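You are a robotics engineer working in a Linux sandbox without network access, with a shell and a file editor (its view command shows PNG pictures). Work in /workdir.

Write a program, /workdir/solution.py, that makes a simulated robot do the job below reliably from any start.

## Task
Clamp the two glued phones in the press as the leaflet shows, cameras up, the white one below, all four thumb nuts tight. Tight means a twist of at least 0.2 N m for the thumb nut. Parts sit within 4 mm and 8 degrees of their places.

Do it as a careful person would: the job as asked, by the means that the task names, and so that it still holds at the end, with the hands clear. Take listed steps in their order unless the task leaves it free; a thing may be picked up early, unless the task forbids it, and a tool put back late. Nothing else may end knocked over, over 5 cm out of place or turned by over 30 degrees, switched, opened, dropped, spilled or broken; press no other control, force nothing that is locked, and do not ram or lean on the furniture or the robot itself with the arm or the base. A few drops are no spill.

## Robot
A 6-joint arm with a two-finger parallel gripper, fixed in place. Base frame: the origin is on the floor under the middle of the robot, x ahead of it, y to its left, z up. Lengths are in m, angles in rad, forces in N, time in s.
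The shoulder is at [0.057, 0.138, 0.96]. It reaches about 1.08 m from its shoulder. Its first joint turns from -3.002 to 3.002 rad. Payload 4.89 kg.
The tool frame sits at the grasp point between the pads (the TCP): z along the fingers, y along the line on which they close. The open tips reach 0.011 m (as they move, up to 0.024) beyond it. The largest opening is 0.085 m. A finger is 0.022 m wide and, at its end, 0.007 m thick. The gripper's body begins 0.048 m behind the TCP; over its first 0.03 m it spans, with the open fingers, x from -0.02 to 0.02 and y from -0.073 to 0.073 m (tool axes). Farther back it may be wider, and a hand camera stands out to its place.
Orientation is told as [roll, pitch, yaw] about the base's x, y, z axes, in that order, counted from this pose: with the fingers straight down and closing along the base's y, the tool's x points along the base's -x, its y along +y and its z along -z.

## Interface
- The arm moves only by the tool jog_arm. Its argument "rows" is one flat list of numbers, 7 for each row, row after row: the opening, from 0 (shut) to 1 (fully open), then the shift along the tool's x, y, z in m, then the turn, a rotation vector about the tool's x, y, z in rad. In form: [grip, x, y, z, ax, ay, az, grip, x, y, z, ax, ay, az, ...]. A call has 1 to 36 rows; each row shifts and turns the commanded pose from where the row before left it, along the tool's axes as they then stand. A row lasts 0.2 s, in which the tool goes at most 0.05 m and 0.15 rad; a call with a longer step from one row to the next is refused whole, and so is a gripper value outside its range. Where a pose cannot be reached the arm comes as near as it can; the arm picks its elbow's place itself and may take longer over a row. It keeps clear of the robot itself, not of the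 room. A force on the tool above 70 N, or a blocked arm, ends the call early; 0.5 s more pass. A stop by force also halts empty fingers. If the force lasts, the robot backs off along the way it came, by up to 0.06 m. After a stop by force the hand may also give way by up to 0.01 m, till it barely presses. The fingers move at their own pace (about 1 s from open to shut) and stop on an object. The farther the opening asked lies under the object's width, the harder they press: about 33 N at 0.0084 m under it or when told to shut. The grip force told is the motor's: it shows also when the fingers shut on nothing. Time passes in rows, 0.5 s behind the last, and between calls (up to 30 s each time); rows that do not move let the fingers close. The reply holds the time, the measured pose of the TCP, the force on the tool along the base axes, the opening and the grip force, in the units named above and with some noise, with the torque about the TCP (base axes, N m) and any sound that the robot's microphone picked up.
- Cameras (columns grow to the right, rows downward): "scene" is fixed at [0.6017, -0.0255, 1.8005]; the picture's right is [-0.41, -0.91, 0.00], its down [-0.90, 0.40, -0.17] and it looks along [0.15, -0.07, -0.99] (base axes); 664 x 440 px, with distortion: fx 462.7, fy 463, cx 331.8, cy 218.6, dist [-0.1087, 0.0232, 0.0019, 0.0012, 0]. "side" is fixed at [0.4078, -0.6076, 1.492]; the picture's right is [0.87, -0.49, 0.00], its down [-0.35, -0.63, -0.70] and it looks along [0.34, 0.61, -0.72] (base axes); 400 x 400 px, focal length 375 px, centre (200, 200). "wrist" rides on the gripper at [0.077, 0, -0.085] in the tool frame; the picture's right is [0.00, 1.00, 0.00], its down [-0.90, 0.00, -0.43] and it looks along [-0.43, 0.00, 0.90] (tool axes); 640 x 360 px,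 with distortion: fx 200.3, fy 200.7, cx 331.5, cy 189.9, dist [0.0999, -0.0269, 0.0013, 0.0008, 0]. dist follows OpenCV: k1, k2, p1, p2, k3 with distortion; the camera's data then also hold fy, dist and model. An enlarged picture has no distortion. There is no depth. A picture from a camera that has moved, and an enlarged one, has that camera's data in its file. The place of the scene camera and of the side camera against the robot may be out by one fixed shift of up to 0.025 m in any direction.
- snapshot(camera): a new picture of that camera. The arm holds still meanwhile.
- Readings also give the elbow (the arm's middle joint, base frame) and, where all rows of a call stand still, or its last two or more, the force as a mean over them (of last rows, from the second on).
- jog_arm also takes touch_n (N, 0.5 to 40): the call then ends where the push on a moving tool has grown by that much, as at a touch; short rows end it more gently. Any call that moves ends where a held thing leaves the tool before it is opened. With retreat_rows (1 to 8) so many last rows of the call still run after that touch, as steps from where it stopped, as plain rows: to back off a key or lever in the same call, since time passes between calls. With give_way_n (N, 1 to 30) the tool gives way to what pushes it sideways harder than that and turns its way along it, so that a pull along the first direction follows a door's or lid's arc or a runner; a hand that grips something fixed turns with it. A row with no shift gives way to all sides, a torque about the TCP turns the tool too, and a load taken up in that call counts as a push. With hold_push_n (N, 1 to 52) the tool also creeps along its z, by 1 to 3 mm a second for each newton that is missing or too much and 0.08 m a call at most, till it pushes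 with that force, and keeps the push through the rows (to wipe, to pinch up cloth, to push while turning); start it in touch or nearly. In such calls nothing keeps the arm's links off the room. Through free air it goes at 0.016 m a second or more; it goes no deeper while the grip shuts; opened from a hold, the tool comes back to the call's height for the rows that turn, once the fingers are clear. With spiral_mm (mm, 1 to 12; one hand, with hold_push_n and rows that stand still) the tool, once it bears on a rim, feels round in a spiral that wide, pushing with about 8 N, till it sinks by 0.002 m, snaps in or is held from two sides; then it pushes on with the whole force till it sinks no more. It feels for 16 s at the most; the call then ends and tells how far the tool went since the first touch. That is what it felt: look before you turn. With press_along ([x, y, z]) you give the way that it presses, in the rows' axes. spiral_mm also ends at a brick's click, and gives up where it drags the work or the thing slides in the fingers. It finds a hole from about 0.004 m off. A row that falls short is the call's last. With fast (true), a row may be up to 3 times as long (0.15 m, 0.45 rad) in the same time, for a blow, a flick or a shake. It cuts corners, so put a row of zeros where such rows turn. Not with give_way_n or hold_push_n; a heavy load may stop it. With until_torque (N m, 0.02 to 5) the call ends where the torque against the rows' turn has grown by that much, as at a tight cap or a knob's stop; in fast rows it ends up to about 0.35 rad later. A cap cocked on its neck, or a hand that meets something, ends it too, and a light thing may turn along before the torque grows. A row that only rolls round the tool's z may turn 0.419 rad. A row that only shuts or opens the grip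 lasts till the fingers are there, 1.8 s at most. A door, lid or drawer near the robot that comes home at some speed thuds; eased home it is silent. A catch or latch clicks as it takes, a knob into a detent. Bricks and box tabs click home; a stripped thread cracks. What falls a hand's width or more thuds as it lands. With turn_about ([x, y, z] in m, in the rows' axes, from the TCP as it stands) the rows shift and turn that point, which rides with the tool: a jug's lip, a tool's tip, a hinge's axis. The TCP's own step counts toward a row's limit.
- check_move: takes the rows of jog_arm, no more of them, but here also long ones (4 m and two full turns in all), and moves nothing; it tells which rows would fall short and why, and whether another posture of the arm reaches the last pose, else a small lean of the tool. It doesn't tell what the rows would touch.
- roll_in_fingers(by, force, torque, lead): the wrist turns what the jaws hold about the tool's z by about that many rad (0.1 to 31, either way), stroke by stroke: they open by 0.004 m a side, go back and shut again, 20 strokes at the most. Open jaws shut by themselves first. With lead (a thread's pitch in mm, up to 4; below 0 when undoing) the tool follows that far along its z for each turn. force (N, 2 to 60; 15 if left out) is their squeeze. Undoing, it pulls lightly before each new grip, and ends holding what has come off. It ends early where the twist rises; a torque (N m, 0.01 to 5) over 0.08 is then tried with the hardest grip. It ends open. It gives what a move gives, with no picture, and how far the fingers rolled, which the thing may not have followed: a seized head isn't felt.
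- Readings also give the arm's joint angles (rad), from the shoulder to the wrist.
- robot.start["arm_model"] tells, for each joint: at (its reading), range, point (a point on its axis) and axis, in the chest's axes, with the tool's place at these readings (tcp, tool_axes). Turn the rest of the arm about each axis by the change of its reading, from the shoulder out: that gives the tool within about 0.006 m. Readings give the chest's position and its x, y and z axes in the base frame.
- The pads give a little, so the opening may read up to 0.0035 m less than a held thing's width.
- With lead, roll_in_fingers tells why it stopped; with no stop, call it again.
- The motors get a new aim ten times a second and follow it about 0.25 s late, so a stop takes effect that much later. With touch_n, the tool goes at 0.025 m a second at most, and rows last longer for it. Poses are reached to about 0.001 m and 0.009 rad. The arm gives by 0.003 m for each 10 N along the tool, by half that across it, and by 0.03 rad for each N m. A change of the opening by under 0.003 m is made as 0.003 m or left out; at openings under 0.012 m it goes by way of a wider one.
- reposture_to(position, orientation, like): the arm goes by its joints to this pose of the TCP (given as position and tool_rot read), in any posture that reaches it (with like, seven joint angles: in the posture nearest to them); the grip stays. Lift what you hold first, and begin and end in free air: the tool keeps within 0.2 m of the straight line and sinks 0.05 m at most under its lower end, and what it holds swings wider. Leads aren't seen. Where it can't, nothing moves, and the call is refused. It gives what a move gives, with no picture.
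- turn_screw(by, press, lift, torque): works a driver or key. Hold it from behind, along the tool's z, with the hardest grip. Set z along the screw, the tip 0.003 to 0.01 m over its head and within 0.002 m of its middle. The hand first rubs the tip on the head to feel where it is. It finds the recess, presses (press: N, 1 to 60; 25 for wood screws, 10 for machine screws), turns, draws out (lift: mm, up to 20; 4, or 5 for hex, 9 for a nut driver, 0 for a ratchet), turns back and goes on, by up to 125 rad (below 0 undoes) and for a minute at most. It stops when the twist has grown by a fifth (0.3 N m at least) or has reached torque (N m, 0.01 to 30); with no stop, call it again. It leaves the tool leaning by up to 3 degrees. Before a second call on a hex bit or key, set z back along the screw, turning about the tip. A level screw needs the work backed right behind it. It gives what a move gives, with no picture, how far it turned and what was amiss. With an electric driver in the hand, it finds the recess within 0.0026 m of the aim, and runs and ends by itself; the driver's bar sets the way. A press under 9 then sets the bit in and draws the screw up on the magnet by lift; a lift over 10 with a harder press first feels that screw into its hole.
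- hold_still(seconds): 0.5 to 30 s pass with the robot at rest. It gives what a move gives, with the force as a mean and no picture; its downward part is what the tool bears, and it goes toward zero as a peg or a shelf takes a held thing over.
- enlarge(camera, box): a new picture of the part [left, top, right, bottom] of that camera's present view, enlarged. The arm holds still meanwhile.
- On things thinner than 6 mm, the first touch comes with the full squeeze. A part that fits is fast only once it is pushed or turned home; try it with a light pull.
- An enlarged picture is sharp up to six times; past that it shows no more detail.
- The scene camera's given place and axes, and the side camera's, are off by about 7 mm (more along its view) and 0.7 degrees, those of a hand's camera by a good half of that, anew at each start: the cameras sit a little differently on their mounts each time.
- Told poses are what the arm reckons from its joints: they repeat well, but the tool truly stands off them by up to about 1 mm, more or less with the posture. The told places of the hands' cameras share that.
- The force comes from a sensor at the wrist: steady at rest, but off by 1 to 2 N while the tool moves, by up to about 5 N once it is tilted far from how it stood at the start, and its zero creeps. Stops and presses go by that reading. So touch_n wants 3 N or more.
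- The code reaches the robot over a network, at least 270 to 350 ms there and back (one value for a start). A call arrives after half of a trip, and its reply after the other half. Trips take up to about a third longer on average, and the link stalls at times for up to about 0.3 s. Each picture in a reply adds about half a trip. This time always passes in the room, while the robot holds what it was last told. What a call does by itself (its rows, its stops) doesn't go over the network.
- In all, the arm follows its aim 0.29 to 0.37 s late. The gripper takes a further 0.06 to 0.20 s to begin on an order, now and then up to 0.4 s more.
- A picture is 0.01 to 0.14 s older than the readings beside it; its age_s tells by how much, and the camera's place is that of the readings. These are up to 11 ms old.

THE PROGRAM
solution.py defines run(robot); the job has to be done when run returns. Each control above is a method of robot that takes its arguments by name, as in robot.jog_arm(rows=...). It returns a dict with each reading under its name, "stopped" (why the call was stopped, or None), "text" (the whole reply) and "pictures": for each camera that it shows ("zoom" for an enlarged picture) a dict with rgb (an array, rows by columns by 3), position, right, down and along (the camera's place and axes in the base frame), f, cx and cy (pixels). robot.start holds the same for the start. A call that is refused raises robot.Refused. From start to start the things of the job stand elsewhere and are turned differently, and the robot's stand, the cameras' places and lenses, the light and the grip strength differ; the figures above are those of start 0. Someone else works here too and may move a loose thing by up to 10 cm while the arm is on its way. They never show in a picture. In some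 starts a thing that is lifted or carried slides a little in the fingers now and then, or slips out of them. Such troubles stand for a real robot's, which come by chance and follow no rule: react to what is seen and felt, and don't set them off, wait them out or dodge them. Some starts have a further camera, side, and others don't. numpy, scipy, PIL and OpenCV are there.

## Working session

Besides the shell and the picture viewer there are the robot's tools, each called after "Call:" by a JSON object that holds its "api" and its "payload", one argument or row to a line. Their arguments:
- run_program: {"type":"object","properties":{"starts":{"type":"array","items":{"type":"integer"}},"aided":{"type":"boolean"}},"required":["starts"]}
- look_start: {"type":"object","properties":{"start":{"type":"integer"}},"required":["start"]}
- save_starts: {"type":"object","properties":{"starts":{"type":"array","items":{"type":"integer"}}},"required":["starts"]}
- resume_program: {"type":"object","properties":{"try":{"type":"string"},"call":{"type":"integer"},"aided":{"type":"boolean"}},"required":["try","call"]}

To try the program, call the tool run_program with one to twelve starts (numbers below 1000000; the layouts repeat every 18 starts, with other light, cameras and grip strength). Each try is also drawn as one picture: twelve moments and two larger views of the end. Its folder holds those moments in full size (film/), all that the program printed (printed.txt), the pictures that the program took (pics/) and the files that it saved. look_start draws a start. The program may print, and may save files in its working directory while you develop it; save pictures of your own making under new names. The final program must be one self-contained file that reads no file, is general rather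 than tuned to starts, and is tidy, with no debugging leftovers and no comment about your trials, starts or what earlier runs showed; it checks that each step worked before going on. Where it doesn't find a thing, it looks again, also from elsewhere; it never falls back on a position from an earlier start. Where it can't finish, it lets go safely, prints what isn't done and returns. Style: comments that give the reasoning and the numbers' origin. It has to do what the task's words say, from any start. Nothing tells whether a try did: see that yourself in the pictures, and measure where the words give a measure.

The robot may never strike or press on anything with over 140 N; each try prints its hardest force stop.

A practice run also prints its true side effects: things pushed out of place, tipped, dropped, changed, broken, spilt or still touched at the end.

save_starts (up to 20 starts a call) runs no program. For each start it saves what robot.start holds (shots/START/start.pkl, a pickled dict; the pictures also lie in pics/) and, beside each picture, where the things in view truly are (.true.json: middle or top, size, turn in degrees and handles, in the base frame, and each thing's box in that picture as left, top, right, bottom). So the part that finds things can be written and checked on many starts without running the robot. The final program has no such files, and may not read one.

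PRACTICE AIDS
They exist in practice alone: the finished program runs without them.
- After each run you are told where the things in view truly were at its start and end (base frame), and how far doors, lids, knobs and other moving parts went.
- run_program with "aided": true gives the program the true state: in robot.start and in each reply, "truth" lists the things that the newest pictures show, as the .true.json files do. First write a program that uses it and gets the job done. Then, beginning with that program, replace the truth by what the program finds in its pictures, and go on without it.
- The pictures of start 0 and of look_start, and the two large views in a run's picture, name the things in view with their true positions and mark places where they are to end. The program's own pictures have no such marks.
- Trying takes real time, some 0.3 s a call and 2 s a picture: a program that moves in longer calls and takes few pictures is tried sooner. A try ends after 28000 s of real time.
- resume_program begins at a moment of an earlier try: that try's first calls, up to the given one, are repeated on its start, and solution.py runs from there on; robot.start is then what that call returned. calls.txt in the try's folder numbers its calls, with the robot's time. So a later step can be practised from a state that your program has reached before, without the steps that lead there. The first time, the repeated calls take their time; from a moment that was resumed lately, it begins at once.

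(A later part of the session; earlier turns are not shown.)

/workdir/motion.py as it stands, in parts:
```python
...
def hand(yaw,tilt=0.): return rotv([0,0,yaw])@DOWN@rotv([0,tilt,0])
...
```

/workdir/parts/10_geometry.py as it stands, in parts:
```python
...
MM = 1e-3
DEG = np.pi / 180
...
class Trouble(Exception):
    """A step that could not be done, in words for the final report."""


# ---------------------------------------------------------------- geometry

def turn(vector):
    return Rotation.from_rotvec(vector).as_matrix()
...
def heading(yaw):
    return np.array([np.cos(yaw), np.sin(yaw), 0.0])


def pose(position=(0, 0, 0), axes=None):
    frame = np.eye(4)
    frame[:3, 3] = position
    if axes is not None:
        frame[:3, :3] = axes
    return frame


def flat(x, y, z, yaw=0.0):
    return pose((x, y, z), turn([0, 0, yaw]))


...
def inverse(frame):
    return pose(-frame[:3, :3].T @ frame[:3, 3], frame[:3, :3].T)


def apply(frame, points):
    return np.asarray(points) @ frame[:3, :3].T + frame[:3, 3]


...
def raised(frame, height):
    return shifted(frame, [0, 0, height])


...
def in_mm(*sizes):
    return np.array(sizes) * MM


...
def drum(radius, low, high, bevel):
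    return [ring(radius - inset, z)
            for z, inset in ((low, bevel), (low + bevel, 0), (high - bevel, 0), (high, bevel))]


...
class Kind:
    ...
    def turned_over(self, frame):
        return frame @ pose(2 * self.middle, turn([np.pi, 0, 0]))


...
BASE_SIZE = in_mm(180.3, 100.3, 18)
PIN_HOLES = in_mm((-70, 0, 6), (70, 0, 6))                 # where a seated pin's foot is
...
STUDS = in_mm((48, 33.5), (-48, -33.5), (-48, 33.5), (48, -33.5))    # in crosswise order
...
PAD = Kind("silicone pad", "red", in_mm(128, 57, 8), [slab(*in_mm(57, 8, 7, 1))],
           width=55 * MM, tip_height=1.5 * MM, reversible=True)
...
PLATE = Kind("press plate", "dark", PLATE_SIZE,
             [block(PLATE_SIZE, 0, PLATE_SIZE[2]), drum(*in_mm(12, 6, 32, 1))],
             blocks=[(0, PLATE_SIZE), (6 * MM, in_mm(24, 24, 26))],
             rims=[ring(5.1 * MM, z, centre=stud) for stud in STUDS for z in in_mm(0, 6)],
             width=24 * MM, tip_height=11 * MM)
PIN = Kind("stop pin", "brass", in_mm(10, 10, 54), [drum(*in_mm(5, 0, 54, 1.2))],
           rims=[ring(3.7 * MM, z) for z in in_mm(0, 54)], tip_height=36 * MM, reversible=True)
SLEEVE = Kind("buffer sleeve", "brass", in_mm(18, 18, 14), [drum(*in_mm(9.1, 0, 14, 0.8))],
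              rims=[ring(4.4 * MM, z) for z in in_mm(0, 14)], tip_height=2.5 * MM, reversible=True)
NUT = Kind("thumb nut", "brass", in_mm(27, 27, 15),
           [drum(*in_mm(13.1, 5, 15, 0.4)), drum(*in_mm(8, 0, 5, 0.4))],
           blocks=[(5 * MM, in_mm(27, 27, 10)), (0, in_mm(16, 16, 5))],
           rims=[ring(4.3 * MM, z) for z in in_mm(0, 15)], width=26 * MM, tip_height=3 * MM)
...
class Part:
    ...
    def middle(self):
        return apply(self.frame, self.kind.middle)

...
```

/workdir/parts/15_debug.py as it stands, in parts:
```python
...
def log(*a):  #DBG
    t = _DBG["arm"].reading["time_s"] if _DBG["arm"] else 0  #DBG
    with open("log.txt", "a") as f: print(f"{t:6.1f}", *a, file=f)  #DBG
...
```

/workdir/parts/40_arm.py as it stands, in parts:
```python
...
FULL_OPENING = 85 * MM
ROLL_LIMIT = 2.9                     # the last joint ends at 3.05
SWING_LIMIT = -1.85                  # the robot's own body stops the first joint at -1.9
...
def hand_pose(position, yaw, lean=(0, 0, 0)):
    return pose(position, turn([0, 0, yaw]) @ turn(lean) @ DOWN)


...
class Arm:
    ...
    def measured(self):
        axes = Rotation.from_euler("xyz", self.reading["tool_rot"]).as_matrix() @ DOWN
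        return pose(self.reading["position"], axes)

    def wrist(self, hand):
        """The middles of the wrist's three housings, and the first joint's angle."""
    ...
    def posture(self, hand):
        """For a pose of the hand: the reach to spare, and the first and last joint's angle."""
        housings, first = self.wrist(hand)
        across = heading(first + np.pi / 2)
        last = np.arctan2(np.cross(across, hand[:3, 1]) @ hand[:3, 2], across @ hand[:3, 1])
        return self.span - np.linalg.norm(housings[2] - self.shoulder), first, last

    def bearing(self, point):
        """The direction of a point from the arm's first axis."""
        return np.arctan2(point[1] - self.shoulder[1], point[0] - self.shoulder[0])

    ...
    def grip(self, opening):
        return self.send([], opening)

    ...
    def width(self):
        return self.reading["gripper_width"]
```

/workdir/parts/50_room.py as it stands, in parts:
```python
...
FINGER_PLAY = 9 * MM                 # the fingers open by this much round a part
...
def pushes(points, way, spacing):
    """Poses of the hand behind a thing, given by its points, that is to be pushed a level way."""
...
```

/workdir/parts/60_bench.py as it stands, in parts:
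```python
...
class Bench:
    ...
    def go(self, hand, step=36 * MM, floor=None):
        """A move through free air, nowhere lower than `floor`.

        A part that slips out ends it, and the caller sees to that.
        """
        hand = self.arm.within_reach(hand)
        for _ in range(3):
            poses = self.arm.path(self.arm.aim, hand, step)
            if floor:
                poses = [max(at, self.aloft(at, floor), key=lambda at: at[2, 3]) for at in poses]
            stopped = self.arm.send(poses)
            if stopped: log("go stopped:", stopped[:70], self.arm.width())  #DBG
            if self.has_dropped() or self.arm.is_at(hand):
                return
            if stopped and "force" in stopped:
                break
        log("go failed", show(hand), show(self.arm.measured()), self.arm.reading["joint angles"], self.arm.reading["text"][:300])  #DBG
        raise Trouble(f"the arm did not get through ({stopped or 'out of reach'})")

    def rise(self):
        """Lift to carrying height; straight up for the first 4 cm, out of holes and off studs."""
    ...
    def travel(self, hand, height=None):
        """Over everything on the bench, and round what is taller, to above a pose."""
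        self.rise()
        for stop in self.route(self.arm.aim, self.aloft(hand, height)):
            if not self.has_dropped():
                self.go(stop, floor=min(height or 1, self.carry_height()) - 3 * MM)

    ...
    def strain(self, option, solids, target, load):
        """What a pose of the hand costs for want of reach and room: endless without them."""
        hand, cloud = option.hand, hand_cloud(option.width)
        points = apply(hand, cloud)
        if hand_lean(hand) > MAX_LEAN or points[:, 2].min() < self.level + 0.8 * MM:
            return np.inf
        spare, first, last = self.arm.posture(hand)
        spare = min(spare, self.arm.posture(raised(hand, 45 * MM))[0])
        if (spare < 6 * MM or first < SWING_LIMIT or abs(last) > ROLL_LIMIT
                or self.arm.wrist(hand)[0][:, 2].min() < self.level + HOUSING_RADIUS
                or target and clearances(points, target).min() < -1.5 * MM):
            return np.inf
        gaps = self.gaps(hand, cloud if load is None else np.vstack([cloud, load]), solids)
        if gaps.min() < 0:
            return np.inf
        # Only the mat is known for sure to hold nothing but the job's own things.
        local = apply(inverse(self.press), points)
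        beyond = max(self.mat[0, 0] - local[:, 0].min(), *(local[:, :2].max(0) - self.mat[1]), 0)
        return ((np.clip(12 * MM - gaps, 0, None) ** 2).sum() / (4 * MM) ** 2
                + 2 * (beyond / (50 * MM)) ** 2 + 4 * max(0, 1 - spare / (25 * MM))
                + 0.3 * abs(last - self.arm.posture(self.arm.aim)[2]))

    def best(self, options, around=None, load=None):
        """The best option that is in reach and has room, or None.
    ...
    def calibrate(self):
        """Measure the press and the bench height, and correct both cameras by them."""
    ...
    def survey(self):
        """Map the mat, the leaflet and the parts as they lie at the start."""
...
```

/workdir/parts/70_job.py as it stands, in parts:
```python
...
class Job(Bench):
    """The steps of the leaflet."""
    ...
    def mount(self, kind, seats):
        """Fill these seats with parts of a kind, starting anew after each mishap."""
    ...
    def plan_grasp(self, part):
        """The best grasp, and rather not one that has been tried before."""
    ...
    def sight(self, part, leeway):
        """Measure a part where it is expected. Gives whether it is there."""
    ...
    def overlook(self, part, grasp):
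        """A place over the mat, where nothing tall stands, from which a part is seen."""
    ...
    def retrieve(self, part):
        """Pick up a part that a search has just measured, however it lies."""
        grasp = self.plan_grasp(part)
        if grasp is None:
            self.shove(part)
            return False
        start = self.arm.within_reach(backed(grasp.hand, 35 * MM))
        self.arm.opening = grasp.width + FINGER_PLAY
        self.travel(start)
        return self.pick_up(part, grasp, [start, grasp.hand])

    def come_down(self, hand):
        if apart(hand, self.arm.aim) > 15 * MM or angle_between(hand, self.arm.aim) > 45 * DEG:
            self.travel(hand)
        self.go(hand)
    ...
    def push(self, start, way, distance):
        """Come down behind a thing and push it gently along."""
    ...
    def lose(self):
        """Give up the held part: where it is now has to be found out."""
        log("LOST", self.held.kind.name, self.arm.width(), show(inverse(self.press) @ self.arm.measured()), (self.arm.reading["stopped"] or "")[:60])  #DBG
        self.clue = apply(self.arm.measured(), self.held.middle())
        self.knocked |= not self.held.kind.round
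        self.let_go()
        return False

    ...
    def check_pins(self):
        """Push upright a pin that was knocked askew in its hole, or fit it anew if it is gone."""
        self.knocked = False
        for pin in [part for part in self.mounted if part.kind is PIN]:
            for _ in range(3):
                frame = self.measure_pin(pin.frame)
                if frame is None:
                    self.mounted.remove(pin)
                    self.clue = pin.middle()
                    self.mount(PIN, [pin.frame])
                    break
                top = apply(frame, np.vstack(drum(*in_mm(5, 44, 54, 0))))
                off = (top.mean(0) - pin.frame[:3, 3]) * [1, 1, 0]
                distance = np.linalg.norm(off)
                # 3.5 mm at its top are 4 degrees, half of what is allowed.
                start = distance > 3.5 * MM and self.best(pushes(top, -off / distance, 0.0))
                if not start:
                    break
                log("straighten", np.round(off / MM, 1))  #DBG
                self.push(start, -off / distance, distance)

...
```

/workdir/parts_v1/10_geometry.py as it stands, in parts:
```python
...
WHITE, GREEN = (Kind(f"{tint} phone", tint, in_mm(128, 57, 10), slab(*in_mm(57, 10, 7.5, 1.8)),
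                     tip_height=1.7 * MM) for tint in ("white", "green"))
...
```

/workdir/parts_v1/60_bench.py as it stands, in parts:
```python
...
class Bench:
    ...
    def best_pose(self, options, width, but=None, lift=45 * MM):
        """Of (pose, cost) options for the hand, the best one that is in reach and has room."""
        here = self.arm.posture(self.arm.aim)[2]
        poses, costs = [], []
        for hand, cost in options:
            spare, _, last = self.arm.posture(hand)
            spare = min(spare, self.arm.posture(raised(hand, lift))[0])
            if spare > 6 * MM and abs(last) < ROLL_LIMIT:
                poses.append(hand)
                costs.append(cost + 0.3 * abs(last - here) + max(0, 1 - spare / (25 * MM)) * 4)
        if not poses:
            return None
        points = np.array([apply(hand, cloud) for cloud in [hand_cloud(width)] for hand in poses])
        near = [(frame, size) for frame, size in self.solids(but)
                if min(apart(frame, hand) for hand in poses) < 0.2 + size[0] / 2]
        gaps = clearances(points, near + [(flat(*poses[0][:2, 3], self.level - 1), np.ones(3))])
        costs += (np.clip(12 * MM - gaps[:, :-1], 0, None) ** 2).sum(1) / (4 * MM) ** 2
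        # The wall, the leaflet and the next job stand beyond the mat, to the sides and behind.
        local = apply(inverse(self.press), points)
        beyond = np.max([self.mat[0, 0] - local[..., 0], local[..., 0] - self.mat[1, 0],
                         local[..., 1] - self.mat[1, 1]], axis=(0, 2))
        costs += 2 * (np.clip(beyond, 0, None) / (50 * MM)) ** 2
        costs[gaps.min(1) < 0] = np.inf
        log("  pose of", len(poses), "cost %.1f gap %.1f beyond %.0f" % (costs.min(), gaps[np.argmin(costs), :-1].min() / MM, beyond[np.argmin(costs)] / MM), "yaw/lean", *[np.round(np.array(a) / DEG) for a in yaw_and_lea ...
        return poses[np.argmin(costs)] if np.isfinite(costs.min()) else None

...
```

```bash
cd /workdir && python3 - <<'E'
import re
def sub(f,a,b):
    s=open(f).read(); assert s.count(a)==1,(f,a,s.count(a)); open(f,'w').write(s.replace(a,b))
sub('parts/40_arm.py','''    def bearing(self, point):''','''    def is_cramped(self, hand):
        """Would the wrist meet the robot's body, or the hand the forearm?

        The bounds are those that check_move reports; the body widens below the shoulder.
        """
        housings, first = self.wrist(hand)
        x, y, z = (housings - self.shoulder).T
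        return (first < SWING_LIMIT or hand[:3, 2] @ heading(first + np.pi / 2) < -np.sin(51 * DEG)
                or (np.hypot(x, y) < 0.18 + 1.4 * np.clip(-0.08 - z, 0, None)).any())

    def bearing(self, point):''')
sub('parts/60_bench.py','''        spare, first, last = self.arm.posture(hand)
        spare = min(spare, self.arm.posture(raised(hand, 45 * MM))[0])
        if (spare < 6 * MM or first < SWING_LIMIT or abs(last) > ROLL_LIMIT
''','''        spare, _, last = self.arm.posture(hand)
        spare = min(spare, self.arm.posture(raised(hand, 45 * MM))[0])
        if (spare < 6 * MM or abs(last) > ROLL_LIMIT or self.arm.is_cramped(hand)
''')
sub('parts/10_geometry.py','''    """A step that could not be done, in words for the final report."""
''','''    """A step that could not be done, in words for the final report."""


class OutOfReach(Trouble):
    """A move that fell short, without the arm having met anything."""
''')
sub('parts/60_bench.py','''            if stopped and "force" in stopped:
                break
''','''            if stopped and "force" in stopped:
                raise Trouble(f"the arm met something on its way ({stopped})")
''')
sub('parts/60_bench.py','''        raise Trouble(f"the arm did not get through ({stopped or 'out of reach'})")''','''        raise OutOfReach("the arm does not reach as far as it needs to")''')
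sub('parts/70_job.py','''        self.arm.opening = grasp.width + FINGER_PLAY
        self.travel(start)
        return''','''        self.arm.opening = grasp.width + FINGER_PLAY
        try:
            self.travel(start)
        except OutOfReach:
            self.tried.append(grasp.hand)
            return False
        return''')
sub('parts/70_job.py','''                # 3.5 mm at its top are 4 degrees, half of what is allowed.
                start = distance > 3.5 * MM and self.best''','''                # A pin that leans lets the stack stand off by as much again, and 1 mm more;
                # pushed upright, it takes the stack back with it.
                start = distance > 2 * MM and self.best''')
E
cat > xflip.py <<'E'
# practice only: turn parts over, tumble small ones, push a pin askew
_CH = {"rng": None, "flip": set(), "tumble": set(), "stud": False}
_choose, _pick_up, _start_nut = Job.choose, Job.pick_up, Job.start_nut
def _x_choose(self, kind, seats):
    part = _choose(self, kind, seats)
    if kind in _CH["flip"] and not part.strayed:
        self.rise(); self.travel(self.overlook(part, self.plan_grasp(part)))
        if self.sight(part, 12 * MM):
            self.go(raised(self.arm.aim, -0.02)); self.sight(part, 5 * MM)
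            _CH["flip"].discard(kind)
            log("CHAOS pretend flipped", kind.name)
            part.frame, part.strayed = kind.turned_over(part.frame), True
        else:
            return _x_choose(self, kind, seats)
    return part
def _x_pick_up(self, part, grasp, approach):
    ok = _pick_up(self, part, grasp, approach)
    if ok and part.kind in _CH["tumble"]:
        _CH["tumble"].discard(part.kind)
        rng = _CH["rng"]
        at = self.arm.aim[:3, 3] * 0.5 + apply(self.press, [0, -0.08, 0]) * 0.5
        self.travel(hand_pose(at, self.arm.bearing(at), (0, -rng.uniform(35, 65) * DEG, 0)), 0.11)
        log("CHAOS tumble", part.kind.name, np.round(apply(inverse(self.press) @ self.arm.measured(), part.middle()) / MM))
        was = self.arm.opening
        self.arm.grip(min(self.arm.width() + 8 * MM, FULL_OPENING)); self.arm.grip(was)
        return self.lose()
    return ok
def _x_start_nut(self, tip):
    if _CH["stud"]:
        _CH["stud"] = False
        log("CHAOS drop over stud")
        was = self.arm.opening
        self.arm.grip(self.arm.width() + 8 * MM); self.go(raised(self.arm.aim, 0.03)); self.arm.grip(was)
        return False
    return _start_nut(self, tip)
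Job.choose, Job.pick_up, Job.start_nut = _x_choose, _x_pick_up, _x_start_nut
def _assemble(self):
    rng = _CH["rng"] = np.random.default_rng(int(self.robot.start["pictures"]["scene"]["rgb"].astype(np.int64).sum()) + _SEED)
    _CH["flip"] = {[WHITE, GREEN, PLATE][rng.integers(3)]} | ({NUT} if rng.random() < 0.6 else set())
    _CH["tumble"] = {k for k in (PIN, SLEEVE) if rng.random() < 0.3} | ({NUT} - _CH["flip"])
    _CH["stud"] = rng.random() < 0.5
    self.calibrate()
    self.survey()
    self.mount(PIN, [self.press @ pose(hole) for hole in PIN_HOLES])
    height = BASE_SIZE[2]
    nudged = rng.integers(6)
    for i, kind in enumerate((PAD, WHITE, PAD, GREEN, PAD, PLATE)):
        self.mount(kind, [self.press @ flat(0, 0, height)])
        height += kind.size[2]
        if i == nudged:
            pin = self.mounted[rng.integers(2)]
            way = (self.press - pin.frame)[:3, 3] * [1, 1, 0]; way /= np.linalg.norm(way)
            start = self.best(pushes(apply(pin.frame, np.vstack(drum(*in_mm(5, 44, 54, 0)))), way, 0.0))
            log("CHAOS pin push", i, bool(start))
            if start: self.push(start, way, 5 * MM); self.check_pins()
    self.mount(SLEEVE, [self.press @ flat(*stud, height) for stud in STUDS[:1]])
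    self.mount(NUT, [self.press @ flat(*stud, height + SLEEVE.size[2]) for stud in STUDS[:1]])
Job.assemble = _assemble
_SEED = 1
E
python3 build.py xflip.py
```

```text
2151 lines
```

Call:
{"api": "run_program", "payload": {
  "starts": [36,37,38,39,40,41,42,44,45,46],
  "aided": true
}}

```text
start 36: the program ran to its end; ended at 725 s after 343 calls; force stops 0; side effects: none; picture: runs/019_start36/film.png
truly, at the start (base frame, m): silicone pad middle [0.687, 0.253, 0.734], turned 86.0 degrees; glued phone middle [0.688, -0.105, 0.735], turned 82.0 degrees; silicone pad middle [0.792, 0.147, 0.734], turned -90.0 degrees; glued phone middle [0.746, -0.265, 0.735], turned -107.0 degrees; silicone pad middle [0.893, 0.293, 0.734], turned 10.0 degrees; press plate middle [0.94, -0.259, 0.746], turned -59.0 degrees; stop pin middle [0.945, 0.195, 0.761], turned -90.0 degrees; stop pin middle [0.945, 0.155, 0.761], turned -90.0 degrees; buffer sleeve middle [1.078, 0.204, 0.737], turned 178.0 degrees; buffer sleeve middle [0.623, -0.309, 0.737], turned -13.0 degrees; buffer sleeve middle [0.913, 0.099, 0.737], turned -9.0 degrees; buffer sleeve middle [0.712, 0.008, 0.737], turned -59.0 degrees; thumb nut middle [0.643, 0.057, 0.737], turned -98.0 degrees; thumb nut middle [0.625, 0.0, 0.737], turned 107.0 degrees; thumb nut middle [0.925, -0.038, 0.737], turned 130.0 degrees; thumb nut middle [0.661, -0.242, 0.737], turned -171.0 degrees
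truly, at the end (base frame, m): silicone pad middle [0.841, -0.03, 0.752], turned 90.0 degrees; glued phone middle [0.841, -0.029, 0.761], turned -90.0 degrees; silicone pad middle [0.841, -0.028, 0.77], turned -90.0 degrees; glued phone middle [0.841, -0.028, 0.779], turned -90.0 degrees; silicone pad middle [0.842, -0.029, 0.788], turned -90.0 degrees; press plate middle [0.841, -0.03, 0.808], turned -90.0 degrees; stop pin middle [0.841, -0.101, 0.763], turned -87.0 degrees; stop pin middle [0.84, 0.041, 0.763], turned -88.0 degrees; buffer sleeve middle [1.078, 0.204, 0.737], turned 178.0 degrees; buffer sleeve middle [0.875, -0.077, 0.806], turned 15.0 degrees; buffer sleeve middle [0.913, 0.099, 0.737], turned -9.0 degrees; buffer sleeve middle [0.712, 0.008, 0.737], turned -59.0 degrees; thumb nut middle [0.643, 0.057, 0.737], turned -98.0 degrees; thumb nut middle [0.874, -0.078, 0.82], turned 21.0 degrees; thumb nut middle [0.925, -0.038, 0.737], turned 130.0 degrees; thumb nut middle [0.661, -0.242, 0.737], turned -171.0 degrees
The phones are clamped and all four nuts are tight.
real 869 sim 725

start 37: the program ran to its end; ended at 354 s after 190 calls; force stops 0; side effects: none; picture: runs/019_start37/film.png
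truly, at the start (base frame, m): silicone pad middle [0.611, 0.192, 0.734], turned 180.0 degrees; glued phone middle [0.624, -0.224, 0.735], turned -94.0 degrees; silicone pad middle [0.727, 0.151, 0.734], turned -93.0 degrees; glued phone middle [0.72, -0.251, 0.735], turned 97.0 degrees; silicone pad middle [0.737, 0.325, 0.734], turned -172.0 degrees; press plate middle [0.851, -0.264, 0.746], turned -69.0 degrees; stop pin middle [0.895, 0.195, 0.761], turned -90.0 degrees; stop pin middle [0.895, 0.155, 0.761], turned -90.0 degrees; buffer sleeve middle [0.822, 0.132, 0.737], turned 92.0 degrees; buffer sleeve middle [0.582, -0.072, 0.737], turned -141.0 degrees; buffer sleeve middle [0.864, 0.099, 0.737], turned 16.0 degrees; buffer sleeve middle [0.644, 0.122, 0.737], turned 96.0 degrees; thumb nut middle [0.652, -0.009, 0.737], turned 46.0 degrees; thumb nut middle [0.581, 0.27, 0.737], turned 10.0 degrees; thumb nut middle [0.583, 0.066, 0.737], turned -137.0 degrees; thumb nut middle [0.686, -0.115, 0.737], turned -90.0 degrees
truly, at the end (base frame, m): silicone pad middle [0.791, -0.03, 0.752], turned 90.0 degrees; glued phone middle [0.791, -0.031, 0.761], turned -90.0 degrees; silicone pad middle [0.791, -0.031, 0.77], turned -90.0 degrees; glued phone middle [0.791, -0.028, 0.779], turned -91.0 degrees; silicone pad middle [0.79, -0.029, 0.788], turned 90.0 degrees; press plate middle [0.851, -0.264, 0.746], turned -69.0 degrees; stop pin middle [0.79, -0.1, 0.763], turned -90.0 degrees; stop pin middle [0.79, 0.041, 0.763], turned -101.0 degrees; buffer sleeve middle [0.822, 0.132, 0.737], turned 92.0 degrees; buffer sleeve middle [0.582, -0.072, 0.737], turned -141.0 degrees; buffer sleeve middle [0.864, 0.099, 0.737], turned 16.0 degrees; buffer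 sleeve middle [0.644, 0.122, 0.737], turned 96.0 degrees; thumb nut middle [0.652, -0.009, 0.737], turned 46.0 degrees; thumb nut middle [0.581, 0.27, 0.737], turned 10.0 degrees; thumb nut middle [0.583, 0.066, 0.737], turned -137.0 degrees; thumb nut middle [0.686, -0.115, 0.737], turned -90.0 degrees
Not finished: there is no room to grip a press plate. Left to do: fit 1 x press plate, fit 4 x buffer sleeve, fit 4 x thumb nut, tighten 4 x thumb nut.
real 414 sim 353

start 38: the program ran to its end; ended at 320 s after 176 calls; force stops 0; side effects: none; picture: runs/019_start38/film.png
truly, at the start (base frame, m): silicone pad middle [0.585, 0.188, 0.734], turned -96.0 degrees; glued phone middle [0.586, -0.179, 0.735], turned -91.0 degrees; silicone pad middle [0.677, 0.196, 0.734], turned -86.0 degrees; glued phone middle [0.674, -0.182, 0.735], turned -101.0 degrees; silicone pad middle [0.733, 0.395, 0.734], turned 0.0 degrees; press plate middle [0.797, -0.226, 0.746], turned -112.0 degrees; stop pin middle [0.845, 0.245, 0.761], turned -90.0 degrees; stop pin middle [0.845, 0.205, 0.761], turned -90.0 degrees; buffer sleeve middle [0.764, 0.225, 0.737], turned -153.0 degrees; buffer sleeve middle [0.748, 0.172, 0.737], turned 53.0 degrees; buffer sleeve middle [0.525, 0.059, 0.737], turned -28.0 degrees; buffer sleeve middle [0.643, 0.06, 0.737], turned -16.0 degrees; thumb nut middle [0.618, -0.013, 0.737], turned 86.0 degrees; thumb nut middle [0.55, -0.049, 0.737], turned -31.0 degrees; thumb nut middle [0.517, -0.116, 0.737], turned 130.0 degrees; thumb nut middle [0.845, -0.076, 0.737], turned -109.0 degrees
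truly, at the end (base frame, m): silicone pad middle [0.74, 0.02, 0.752], turned -90.0 degrees; glued phone middle [0.74, 0.019, 0.761], turned -90.0 degrees; silicone pad middle [0.74, 0.019, 0.77], turned -90.0 degrees; glued phone middle [0.74, 0.019, 0.779], turned -90.0 degrees; silicone pad middle [0.74, 0.021, 0.788], turned -90.0 degrees; press plate middle [0.797, -0.226, 0.746], turned -112.0 degrees; stop pin middle [0.74, -0.05, 0.763], turned -91.0 degrees; stop pin middle [0.74, 0.091, 0.763], turned -90.0 degrees; buffer sleeve middle [0.764, 0.225, 0.737], turned -153.0 degrees; buffer sleeve middle [0.748, 0.172, 0.737], turned 53.0 degrees; buffer sleeve middle [0.525, 0.059, 0.737], turned -28.0 degrees; buffer sleeve middle [0.643, 0.06, 0.737], turned -16.0 degrees; thumb nut middle [0.618, -0.013, 0.737], turned 86.0 degrees; thumb nut middle [0.55, -0.049, 0.737], turned -31.0 degrees; thumb nut middle [0.517, -0.116, 0.737], turned 130.0 degrees; thumb nut middle [0.845, -0.076, 0.737], turned -109.0 degrees
Not finished: there is no room to grip a press plate. Left to do: fit 1 x press plate, fit 4 x buffer sleeve, fit 4 x thumb nut, tighten 4 x thumb nut.
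real 360 sim 320

start 39: the program ran to its end; ended at 14 s after 8 calls; force stops 0; side effects: none; picture: runs/019_start39/film.png
truly, at the start (base frame, m): silicone pad middle [0.62, 0.109, 0.734], turned -77.0 degrees; glued phone middle [0.615, -0.415, 0.735], turned -97.0 degrees; silicone pad middle [0.712, 0.037, 0.734], turned -85.0 degrees; glued phone middle [0.718, -0.392, 0.735], turned -84.0 degrees; silicone pad middle [0.916, 0.161, 0.734], turned -9.0 degrees; press plate middle [0.848, -0.423, 0.746], turned 29.0 degrees; stop pin middle [0.895, 0.045, 0.761], turned -90.0 degrees; stop pin middle [0.895, 0.005, 0.761], turned -90.0 degrees; buffer sleeve middle [0.563, -0.318, 0.737], turned -37.0 degrees; buffer sleeve middle [0.693, -0.068, 0.737], turned -88.0 degrees; buffer sleeve middle [0.824, 0.034, 0.737], turned 28.0 degrees; buffer sleeve middle [0.918, -0.3, 0.737], turned 7.0 degrees; thumb nut middle [0.641, -0.002, 0.737], turned -97.0 degrees; thumb nut middle [0.687, -0.17, 0.737], turned -154.0 degrees; thumb nut middle [0.587, -0.176, 0.737], turned -78.0 degrees; thumb nut middle [0.677, -0.278, 0.737], turned 117.0 degrees
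truly, at the end (base frame, m): silicone pad middle [0.62, 0.109, 0.734], turned -77.0 degrees; glued phone middle [0.615, -0.415, 0.735], turned -97.0 degrees; silicone pad middle [0.712, 0.037, 0.734], turned -85.0 degrees; glued phone middle [0.718, -0.392, 0.735], turned -84.0 degrees; silicone pad middle [0.916, 0.161, 0.734], turned -9.0 degrees; press plate middle [0.848, -0.423, 0.746], turned 29.0 degrees; stop pin middle [0.895, 0.045, 0.761], turned -90.0 degrees; stop pin middle [0.895, 0.005, 0.761], turned -90.0 degrees; buffer sleeve middle [0.563, -0.318, 0.737], turned -37.0 degrees; buffer sleeve middle [0.693, -0.068, 0.737], turned -88.0 degrees; buffer sleeve middle [0.824, 0.034, 0.737], turned 28.0 degrees; buffer sleeve middle [0.918, -0.3, 0.737], turned 7.0 degrees; thumb nut middle [0.641, -0.002, 0.737], turned -97.0 degrees; thumb nut middle [0.687, -0.17, 0.737], turned -154.0 degrees; thumb nut middle [0.587, -0.176, 0.737], turned -78.0 degrees; thumb nut middle [0.677, -0.278, 0.737], turned 117.0 degrees
Not finished: the arm does not reach as far as it needs to. Left to do: fit 3 x silicone pad, fit 1 x white phone, fit 1 x green phone, fit 1 x press plate, fit 2 x stop pin, fit 4 x buffer sleeve, fit 4 x thumb nut, tighten 4 x thumb nut.
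The hand has let go, but could not be withdrawn: the arm does not reach as far as it needs to.
real 13 sim 14

start 40: the program ran to its end; ended at 356 s after 186 calls; force stops 0; side effects: none; picture: runs/019_start40/film.png
truly, at the start (base frame, m): silicone pad middle [0.494, -0.423, 0.734], turned 116.0 degrees; glued phone middle [0.231, -0.626, 0.735], turned -131.0 degrees; silicone pad middle [0.61, -0.331, 0.734], turned -108.0 degrees; glued phone middle [0.311, -0.693, 0.735], turned -141.0 degrees; silicone pad middle [0.686, -0.485, 0.734], turned -140.0 degrees; press plate middle [0.35, -0.808, 0.746], turned -123.0 degrees; stop pin middle [0.735, -0.53, 0.761], turned -135.0 degrees; stop pin middle [0.707, -0.559, 0.761], turned -135.0 degrees; buffer sleeve middle [0.395, -0.6, 0.737], turned 58.0 degrees; buffer sleeve middle [0.339, -0.457, 0.737], turned -126.0 degrees; buffer sleeve middle [0.398, -0.886, 0.737], turned -2.0 degrees; buffer sleeve middle [0.134, -0.684, 0.737], turned -60.0 degrees; thumb nut middle [0.596, -0.465, 0.737], turned 150.0 degrees; thumb nut middle [0.377, -0.538, 0.737], turned -100.0 degrees; thumb nut middle [0.519, -0.756, 0.737], turned 104.0 degrees; thumb nut middle [0.406, -0.487, 0.737], turned -23.0 degrees
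truly, at the end (base frame, m): silicone pad middle [0.501, -0.615, 0.752], turned 45.0 degrees; glued phone middle [0.502, -0.615, 0.761], turned -135.0 degrees; silicone pad middle [0.502, -0.615, 0.77], turned -135.0 degrees; glued phone middle [0.502, -0.615, 0.779], turned -135.0 degrees; silicone pad middle [0.503, -0.615, 0.788], turned -135.0 degrees; press plate middle [0.35, -0.808, 0.746], turned -123.0 degrees; stop pin middle [0.452, -0.664, 0.763], turned -145.0 degrees; stop pin middle [0.552, -0.565, 0.763], turned -12.0 degrees; buffer sleeve middle [0.395, -0.6, 0.737], turned 58.0 degrees; buffer sleeve middle [0.339, -0.457, 0.737], turned -126.0 degrees; buffer sleeve middle [0.398, -0.886, 0.737], turned -2.0 degrees; buffer sleeve middle [0.134, -0.684, 0.737], turned -60.0 degrees; thumb nut middle [0.596, -0.465, 0.737], turned 150.0 degrees; thumb nut middle [0.377, -0.538, 0.737], turned -100.0 degrees; thumb nut middle [0.519, -0.756, 0.737], turned 104.0 degrees; thumb nut middle [0.406, -0.487, 0.737], turned -23.0 degrees
Not finished: there is no room to grip a press plate. Left to do: fit 1 x press plate, fit 4 x buffer sleeve, fit 4 x thumb nut, tighten 4 x thumb nut.
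real 399 sim 356

start 41: the program ran to its end; ended at 1110 s after 521 calls; force stops 0; side effects: none; picture: runs/019_start41/film.png
truly, at the start (base frame, m): silicone pad middle [0.612, 0.097, 0.734], turned -108.0 degrees; glued phone middle [0.599, -0.304, 0.735], turned -65.0 degrees; silicone pad middle [0.722, 0.076, 0.734], turned -84.0 degrees; glued phone middle [0.705, -0.337, 0.735], turned -89.0 degrees; silicone pad middle [0.831, 0.1, 0.734], turned -90.0 degrees; press plate middle [0.848, -0.34, 0.746], turned -98.0 degrees; stop pin middle [0.895, 0.095, 0.761], turned -90.0 degrees; stop pin middle [0.895, 0.055, 0.761], turned -90.0 degrees; buffer sleeve middle [0.755, 0.219, 0.737], turned -90.0 degrees; buffer sleeve middle [0.888, -0.161, 0.737], turned -121.0 degrees; buffer sleeve middle [0.67, -0.176, 0.737], turned -10.0 degrees; buffer sleeve middle [0.694, -0.223, 0.737], turned 11.0 degrees; thumb nut middle [0.699, -0.136, 0.737], turned -88.0 degrees; thumb nut middle [0.647, -0.062, 0.737], turned -124.0 degrees; thumb nut middle [0.587, -0.142, 0.737], turned 40.0 degrees; thumb nut middle [0.901, -0.218, 0.737], turned 28.0 degrees
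truly, at the end (base frame, m): silicone pad middle [0.789, -0.13, 0.752], turned -91.0 degrees; glued phone middle [0.789, -0.129, 0.761], turned -90.0 degrees; silicone pad middle [0.789, -0.128, 0.77], turned -90.0 degrees; glued phone middle [0.789, -0.129, 0.779], turned -90.0 degrees; silicone pad middle [0.789, -0.128, 0.788], turned -90.0 degrees; press plate middle [0.79, -0.13, 0.808], turned -90.0 degrees; stop pin middle [0.79, -0.201, 0.763], turned -91.0 degrees; stop pin middle [0.79, -0.059, 0.763], turned -90.0 degrees; buffer sleeve middle [0.755, 0.219, 0.737], turned -90.0 degrees; buffer sleeve middle [0.888, -0.161, 0.737], turned -121.0 degrees; buffer sleeve middle [0.916, -0.545, 0.737], turned -125.0 degrees; buffer sleeve middle [0.824, -0.178, 0.806], turned 23.0 degrees; thumb nut middle [0.699, -0.136, 0.737], turned -88.0 degrees; thumb nut middle [0.823, -0.178, 0.82], turned -157.0 degrees; thumb nut middle [0.699, 0.074, 0.737], turned 99.0 degrees; thumb nut middle [0.901, -0.218, 0.737], turned 28.0 degrees
The phones are clamped and all four nuts are tight.
real 1295 sim 1110

start 42: the program ran to its end; ended at 510 s after 243 calls; force stops 0; side effects: none; picture: runs/019_start42/film.png
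truly, at the start (base frame, m): silicone pad middle [0.556, 0.214, 0.734], turned -57.0 degrees; glued phone middle [0.563, -0.27, 0.735], turned -55.0 degrees; silicone pad middle [0.717, 0.283, 0.734], turned 4.0 degrees; glued phone middle [0.68, -0.205, 0.735], turned -95.0 degrees; silicone pad middle [0.973, 0.25, 0.734], turned 100.0 degrees; press plate middle [0.804, -0.232, 0.746], turned -116.0 degrees; stop pin middle [0.845, 0.195, 0.761], turned -90.0 degrees; stop pin middle [0.845, 0.155, 0.761], turned -90.0 degrees; buffer sleeve middle [0.689, 0.145, 0.737], turned 19.0 degrees; buffer sleeve middle [0.764, 0.091, 0.737], turned 145.0 degrees; buffer sleeve middle [0.567, -0.076, 0.737], turned -54.0 degrees; buffer sleeve middle [0.652, -0.339, 0.737], turned 96.0 degrees; thumb nut middle [0.57, 0.014, 0.737], turned 131.0 degrees; thumb nut middle [0.644, 0.097, 0.737], turned -134.0 degrees; thumb nut middle [0.664, 0.199, 0.737], turned -98.0 degrees; thumb nut middle [0.614, -0.094, 0.737], turned 164.0 degrees
truly, at the end (base frame, m): silicone pad middle [0.739, -0.029, 0.752], turned -90.0 degrees; glued phone middle [0.739, -0.032, 0.761], turned -90.0 degrees; silicone pad middle [0.739, -0.031, 0.77], turned -90.0 degrees; glued phone middle [0.739, -0.031, 0.779], turned -90.0 degrees; silicone pad middle [0.739, -0.031, 0.788], turned 90.0 degrees; press plate middle [0.804, -0.232, 0.746], turned -116.0 degrees; stop pin middle [0.74, -0.101, 0.763], turned -92.0 degrees; stop pin middle [0.74, 0.041, 0.763], turned 58.0 degrees; buffer sleeve middle [0.689, 0.145, 0.737], turned 19.0 degrees; buffer sleeve middle [0.764, 0.091, 0.737], turned 145.0 degrees; buffer sleeve middle [0.567, -0.076, 0.737], turned -54.0 degrees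; buffer sleeve middle [0.652, -0.339, 0.737], turned 96.0 degrees; thumb nut middle [0.57, 0.014, 0.737], turned 131.0 degrees; thumb nut middle [0.644, 0.097, 0.737], turned -134.0 degrees; thumb nut middle [0.664, 0.199, 0.737], turned -98.0 degrees; thumb nut middle [0.614, -0.094, 0.737], turned 164.0 degrees
Not finished: there is no room to grip a press plate. Left to do: fit 1 x press plate, fit 4 x buffer sleeve, fit 4 x thumb nut, tighten 4 x thumb nut.
real 518 sim 510

start 44: the program ran to its end; ended at 729 s after 356 calls; force stops 0; side effects: none; picture: runs/019_start44/film.png
truly, at the start (base frame, m): silicone pad middle [0.663, 0.301, 0.734], turned -50.0 degrees; glued phone middle [0.514, -0.233, 0.735], turned -107.0 degrees; silicone pad middle [0.868, 0.296, 0.734], turned 72.0 degrees; glued phone middle [0.622, -0.235, 0.735], turned -91.0 degrees; silicone pad middle [0.565, 0.061, 0.734], turned 81.0 degrees; press plate middle [0.743, -0.224, 0.746], turned -120.0 degrees; stop pin middle [0.795, 0.195, 0.761], turned -90.0 degrees; stop pin middle [0.795, 0.155, 0.761], turned -90.0 degrees; buffer sleeve middle [0.656, 0.117, 0.737], turned -95.0 degrees; buffer sleeve middle [0.594, -0.126, 0.737], turned -100.0 degrees; buffer sleeve middle [0.762, 0.086, 0.737], turned 96.0 degrees; buffer sleeve middle [0.704, -0.343, 0.737], turned 134.0 degrees; thumb nut middle [0.674, 0.169, 0.737], turned -145.0 degrees; thumb nut middle [0.489, 0.135, 0.737], turned 14.0 degrees; thumb nut middle [0.492, -0.078, 0.737], turned 26.0 degrees; thumb nut middle [0.58, -0.071, 0.737], turned -76.0 degrees
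truly, at the end (base frame, m): silicone pad middle [0.69, -0.032, 0.77], turned -90.0 degrees; glued phone middle [0.689, -0.031, 0.761], turned -90.0 degrees; silicone pad middle [0.69, -0.032, 0.788], turned 90.0 degrees; glued phone middle [0.691, -0.032, 0.779], turned -90.0 degrees; silicone pad middle [0.69, -0.031, 0.752], turned 90.0 degrees; press plate middle [0.691, -0.031, 0.808], turned -90.0 degrees; stop pin middle [0.69, -0.101, 0.763], turned -101.0 degrees; stop pin middle [0.691, 0.04, 0.763], turned -90.0 degrees; buffer sleeve middle [0.656, 0.117, 0.737], turned -95.0 degrees; buffer sleeve middle [0.723, -0.078, 0.806], turned 124.0 degrees; buffer sleeve middle [0.762, 0.086, 0.737], turned 96.0 degrees; buffer sleeve middle [0.704, -0.343, 0.737], turned 134.0 degrees; thumb nut middle [0.674, 0.169, 0.737], turned -145.0 degrees; thumb nut middle [0.489, 0.135, 0.737], turned 14.0 degrees; thumb nut middle [0.723, -0.078, 0.82], turned -17.0 degrees; thumb nut middle [0.58, -0.071, 0.737], turned -76.0 degrees
The phones are clamped and all four nuts are tight.
real 822 sim 729

start 45: the program ran to its end; ended at 671 s after 327 calls; force stops 0; side effects: none; picture: runs/019_start45/film.png
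truly, at the start (base frame, m): silicone pad middle [0.626, 0.199, 0.734], turned -172.0 degrees; glued phone middle [0.592, -0.373, 0.735], turned -87.0 degrees; silicone pad middle [0.67, 0.075, 0.734], turned -88.0 degrees; glued phone middle [0.688, -0.321, 0.735], turned -87.0 degrees; silicone pad middle [0.767, 0.062, 0.734], turned -98.0 degrees; press plate middle [0.803, -0.332, 0.746], turned -2.0 degrees; stop pin middle [0.845, 0.095, 0.761], turned -90.0 degrees; stop pin middle [0.845, 0.055, 0.761], turned -90.0 degrees; buffer sleeve middle [0.545, 0.018, 0.737], turned 30.0 degrees; buffer sleeve middle [0.555, -0.05, 0.737], turned 89.0 degrees; buffer sleeve middle [0.596, 0.013, 0.737], turned -163.0 degrees; buffer sleeve middle [0.608, 0.124, 0.737], turned -112.0 degrees; thumb nut middle [0.596, -0.173, 0.737], turned -25.0 degrees; thumb nut middle [0.592, -0.255, 0.737], turned 22.0 degrees; thumb nut middle [0.616, -0.077, 0.737], turned 52.0 degrees; thumb nut middle [0.523, -0.101, 0.737], turned 122.0 degrees
truly, at the end (base frame, m): silicone pad middle [0.74, -0.129, 0.752], turned 90.0 degrees; glued phone middle [0.74, -0.128, 0.761], turned -91.0 degrees; silicone pad middle [0.739, -0.128, 0.77], turned -90.0 degrees; glued phone middle [0.74, -0.129, 0.779], turned -90.0 degrees; silicone pad middle [0.74, -0.129, 0.788], turned -90.0 degrees; press plate middle [0.741, -0.129, 0.808], turned -90.0 degrees; stop pin middle [0.74, -0.2, 0.763], turned -91.0 degrees; stop pin middle [0.74, -0.059, 0.763], turned -102.0 degrees; buffer sleeve middle [0.774, -0.177, 0.806], turned 18.0 degrees; buffer sleeve middle [0.555, -0.05, 0.737], turned 89.0 degrees; buffer sleeve middle [0.596, 0.013, 0.737], turned -163.0 degrees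; buffer sleeve middle [0.608, 0.124, 0.737], turned -112.0 degrees; thumb nut middle [0.596, -0.173, 0.737], turned -25.0 degrees; thumb nut middle [0.592, -0.255, 0.737], turned 22.0 degrees; thumb nut middle [0.616, -0.077, 0.737], turned 52.0 degrees; thumb nut middle [0.774, -0.178, 0.82], turned -71.0 degrees
The phones are clamped and all four nuts are tight.
real 780 sim 671

start 46: the program ran to its end; ended at 814 s after 392 calls; force stops 0; side effects: none; picture: runs/019_start46/film.png
truly, at the start (base frame, m): silicone pad middle [0.635, 0.233, 0.734], turned -101.0 degrees; glued phone middle [0.62, -0.289, 0.735], turned 71.0 degrees; silicone pad middle [0.726, 0.164, 0.734], turned -89.0 degrees; glued phone middle [0.714, -0.321, 0.735], turned -91.0 degrees; silicone pad middle [0.813, 0.144, 0.734], turned -88.0 degrees; press plate middle [0.829, -0.307, 0.746], turned 97.0 degrees; stop pin middle [0.895, 0.145, 0.761], turned -90.0 degrees; stop pin middle [0.895, 0.105, 0.761], turned -90.0 degrees; buffer sleeve middle [0.878, -0.112, 0.737], turned 47.0 degrees; buffer sleeve middle [0.604, -0.189, 0.737], turned -84.0 degrees; buffer sleeve middle [0.627, -0.083, 0.737], turned -54.0 degrees; buffer sleeve middle [0.622, -0.026, 0.737], turned -85.0 degrees; thumb nut middle [0.676, -0.03, 0.737], turned -8.0 degrees; thumb nut middle [0.639, 0.128, 0.737], turned -137.0 degrees; thumb nut middle [0.584, 0.114, 0.737], turned -156.0 degrees; thumb nut middle [0.655, -0.137, 0.737], turned 136.0 degrees
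truly, at the end (base frame, m): silicone pad middle [0.789, -0.08, 0.752], turned -90.0 degrees; glued phone middle [0.79, -0.079, 0.761], turned -90.0 degrees; silicone pad middle [0.789, -0.078, 0.77], turned -90.0 degrees; glued phone middle [0.791, -0.079, 0.779], turned -90.0 degrees; silicone pad middle [0.791, -0.079, 0.788], turned -90.0 degrees; press plate middle [0.791, -0.079, 0.807], turned 90.0 degrees; stop pin middle [0.79, -0.15, 0.763], turned -90.0 degrees; stop pin middle [0.79, -0.009, 0.763], turned -63.0 degrees; buffer sleeve middle [0.878, -0.112, 0.737], turned 47.0 degrees; buffer sleeve middle [0.604, -0.189, 0.737], turned -84.0 degrees; buffer sleeve middle [0.627, -0.083, 0.737], turned -54.0 degrees; buffer sleeve middle [0.824, -0.127, 0.806], turned -87.0 degrees; thumb nut middle [0.676, -0.03, 0.737], turned -8.0 degrees; thumb nut middle [0.639, 0.128, 0.737], turned -137.0 degrees; thumb nut middle [0.824, -0.128, 0.82], turned 174.0 degrees; thumb nut middle [0.655, -0.137, 0.737], turned 136.0 degrees
The phones are clamped and all four nuts are tight.
real 904 sim 814
```

```bash
cd /workdir && cat runs/019_start39/log.txt | cut -c1-300 | head -24; cat runs/019_start39/calls.txt | cut -c1-200
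```

```text
   2.8 go stopped: stopped in row 10: the arm was blocked; the commanded pose is now the  0.0853
   4.1 go stopped: stopped in row 2: the arm was blocked; the commanded pose is now the m 0.0853
   5.9 go stopped: stopped in row 2: the arm was blocked (upper arm on something outside) 0.0853
   5.9 go failed [ 234.9 -337.1  996.2] [ 93.5 153.8   0. ] [ 384.4 -132.2 1022.3] [ -49.9 -172.8   -1.4] [-0.785, -0.377, 0.0, 2.18, 1.792, 1.56, -0.223] time_s: 5.9
position: [0.3844, -0.1322, 1.0223]
tool_rot: [0.014, 0.007, -0.562]
contact_force: [1.2, -0.9, 0.4]
moment: [0.11, 0.18, 0.01]
gripper_width: 0.0853
gripper_force: 0.2
joint angles: [-0.785, -0.377, 0.0, 2.18, 1.792, 1.56, -0.223]
elbow: [-0.0461, 0.1151, 1.355]
joints allow a turn abou
   9.3 go stopped: stopped in row 2: the arm was blocked; the commanded pose is now the m 0.0853
  10.6 go stopped: stopped in row 3: the arm was blocked; the commanded pose is now the m 0.0853
  12.7 go stopped: stopped in row 2: the arm was blocked; the commanded pose is now the m 0.0853
  12.7 go failed [ 176.3 -361.6  996.2] [106.  145.5   0. ] [ 363.1 -177.4 1017.9] [ -56.1 -170.8   -1.9] [-0.932, -0.368, 0.0, 2.185, 1.801, 1.555, -0.298] time_s: 12.7
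position: [0.3631, -0.1774, 1.0179]
tool_rot: [0.019, 0.01, -0.634]
contact_force: [-0.1, 0.4, 0.3]
moment: [-0.06, -0.02, -0.01]
gripper_width: 0.0853
gripper_force: 0.1
joint angles: [-0.932, -0.368, 0.0, 2.185, 1.801, 1.555, -0.298]
1 2.8 s jog_arm
2 4.1 s jog_arm
3 5.9 s jog_arm
4 7.2 s jog_arm
5 9.3 s jog_arm
6 10.6 s jog_arm
7 12.7 s jog_arm
8 13.9 s jog_arm
```

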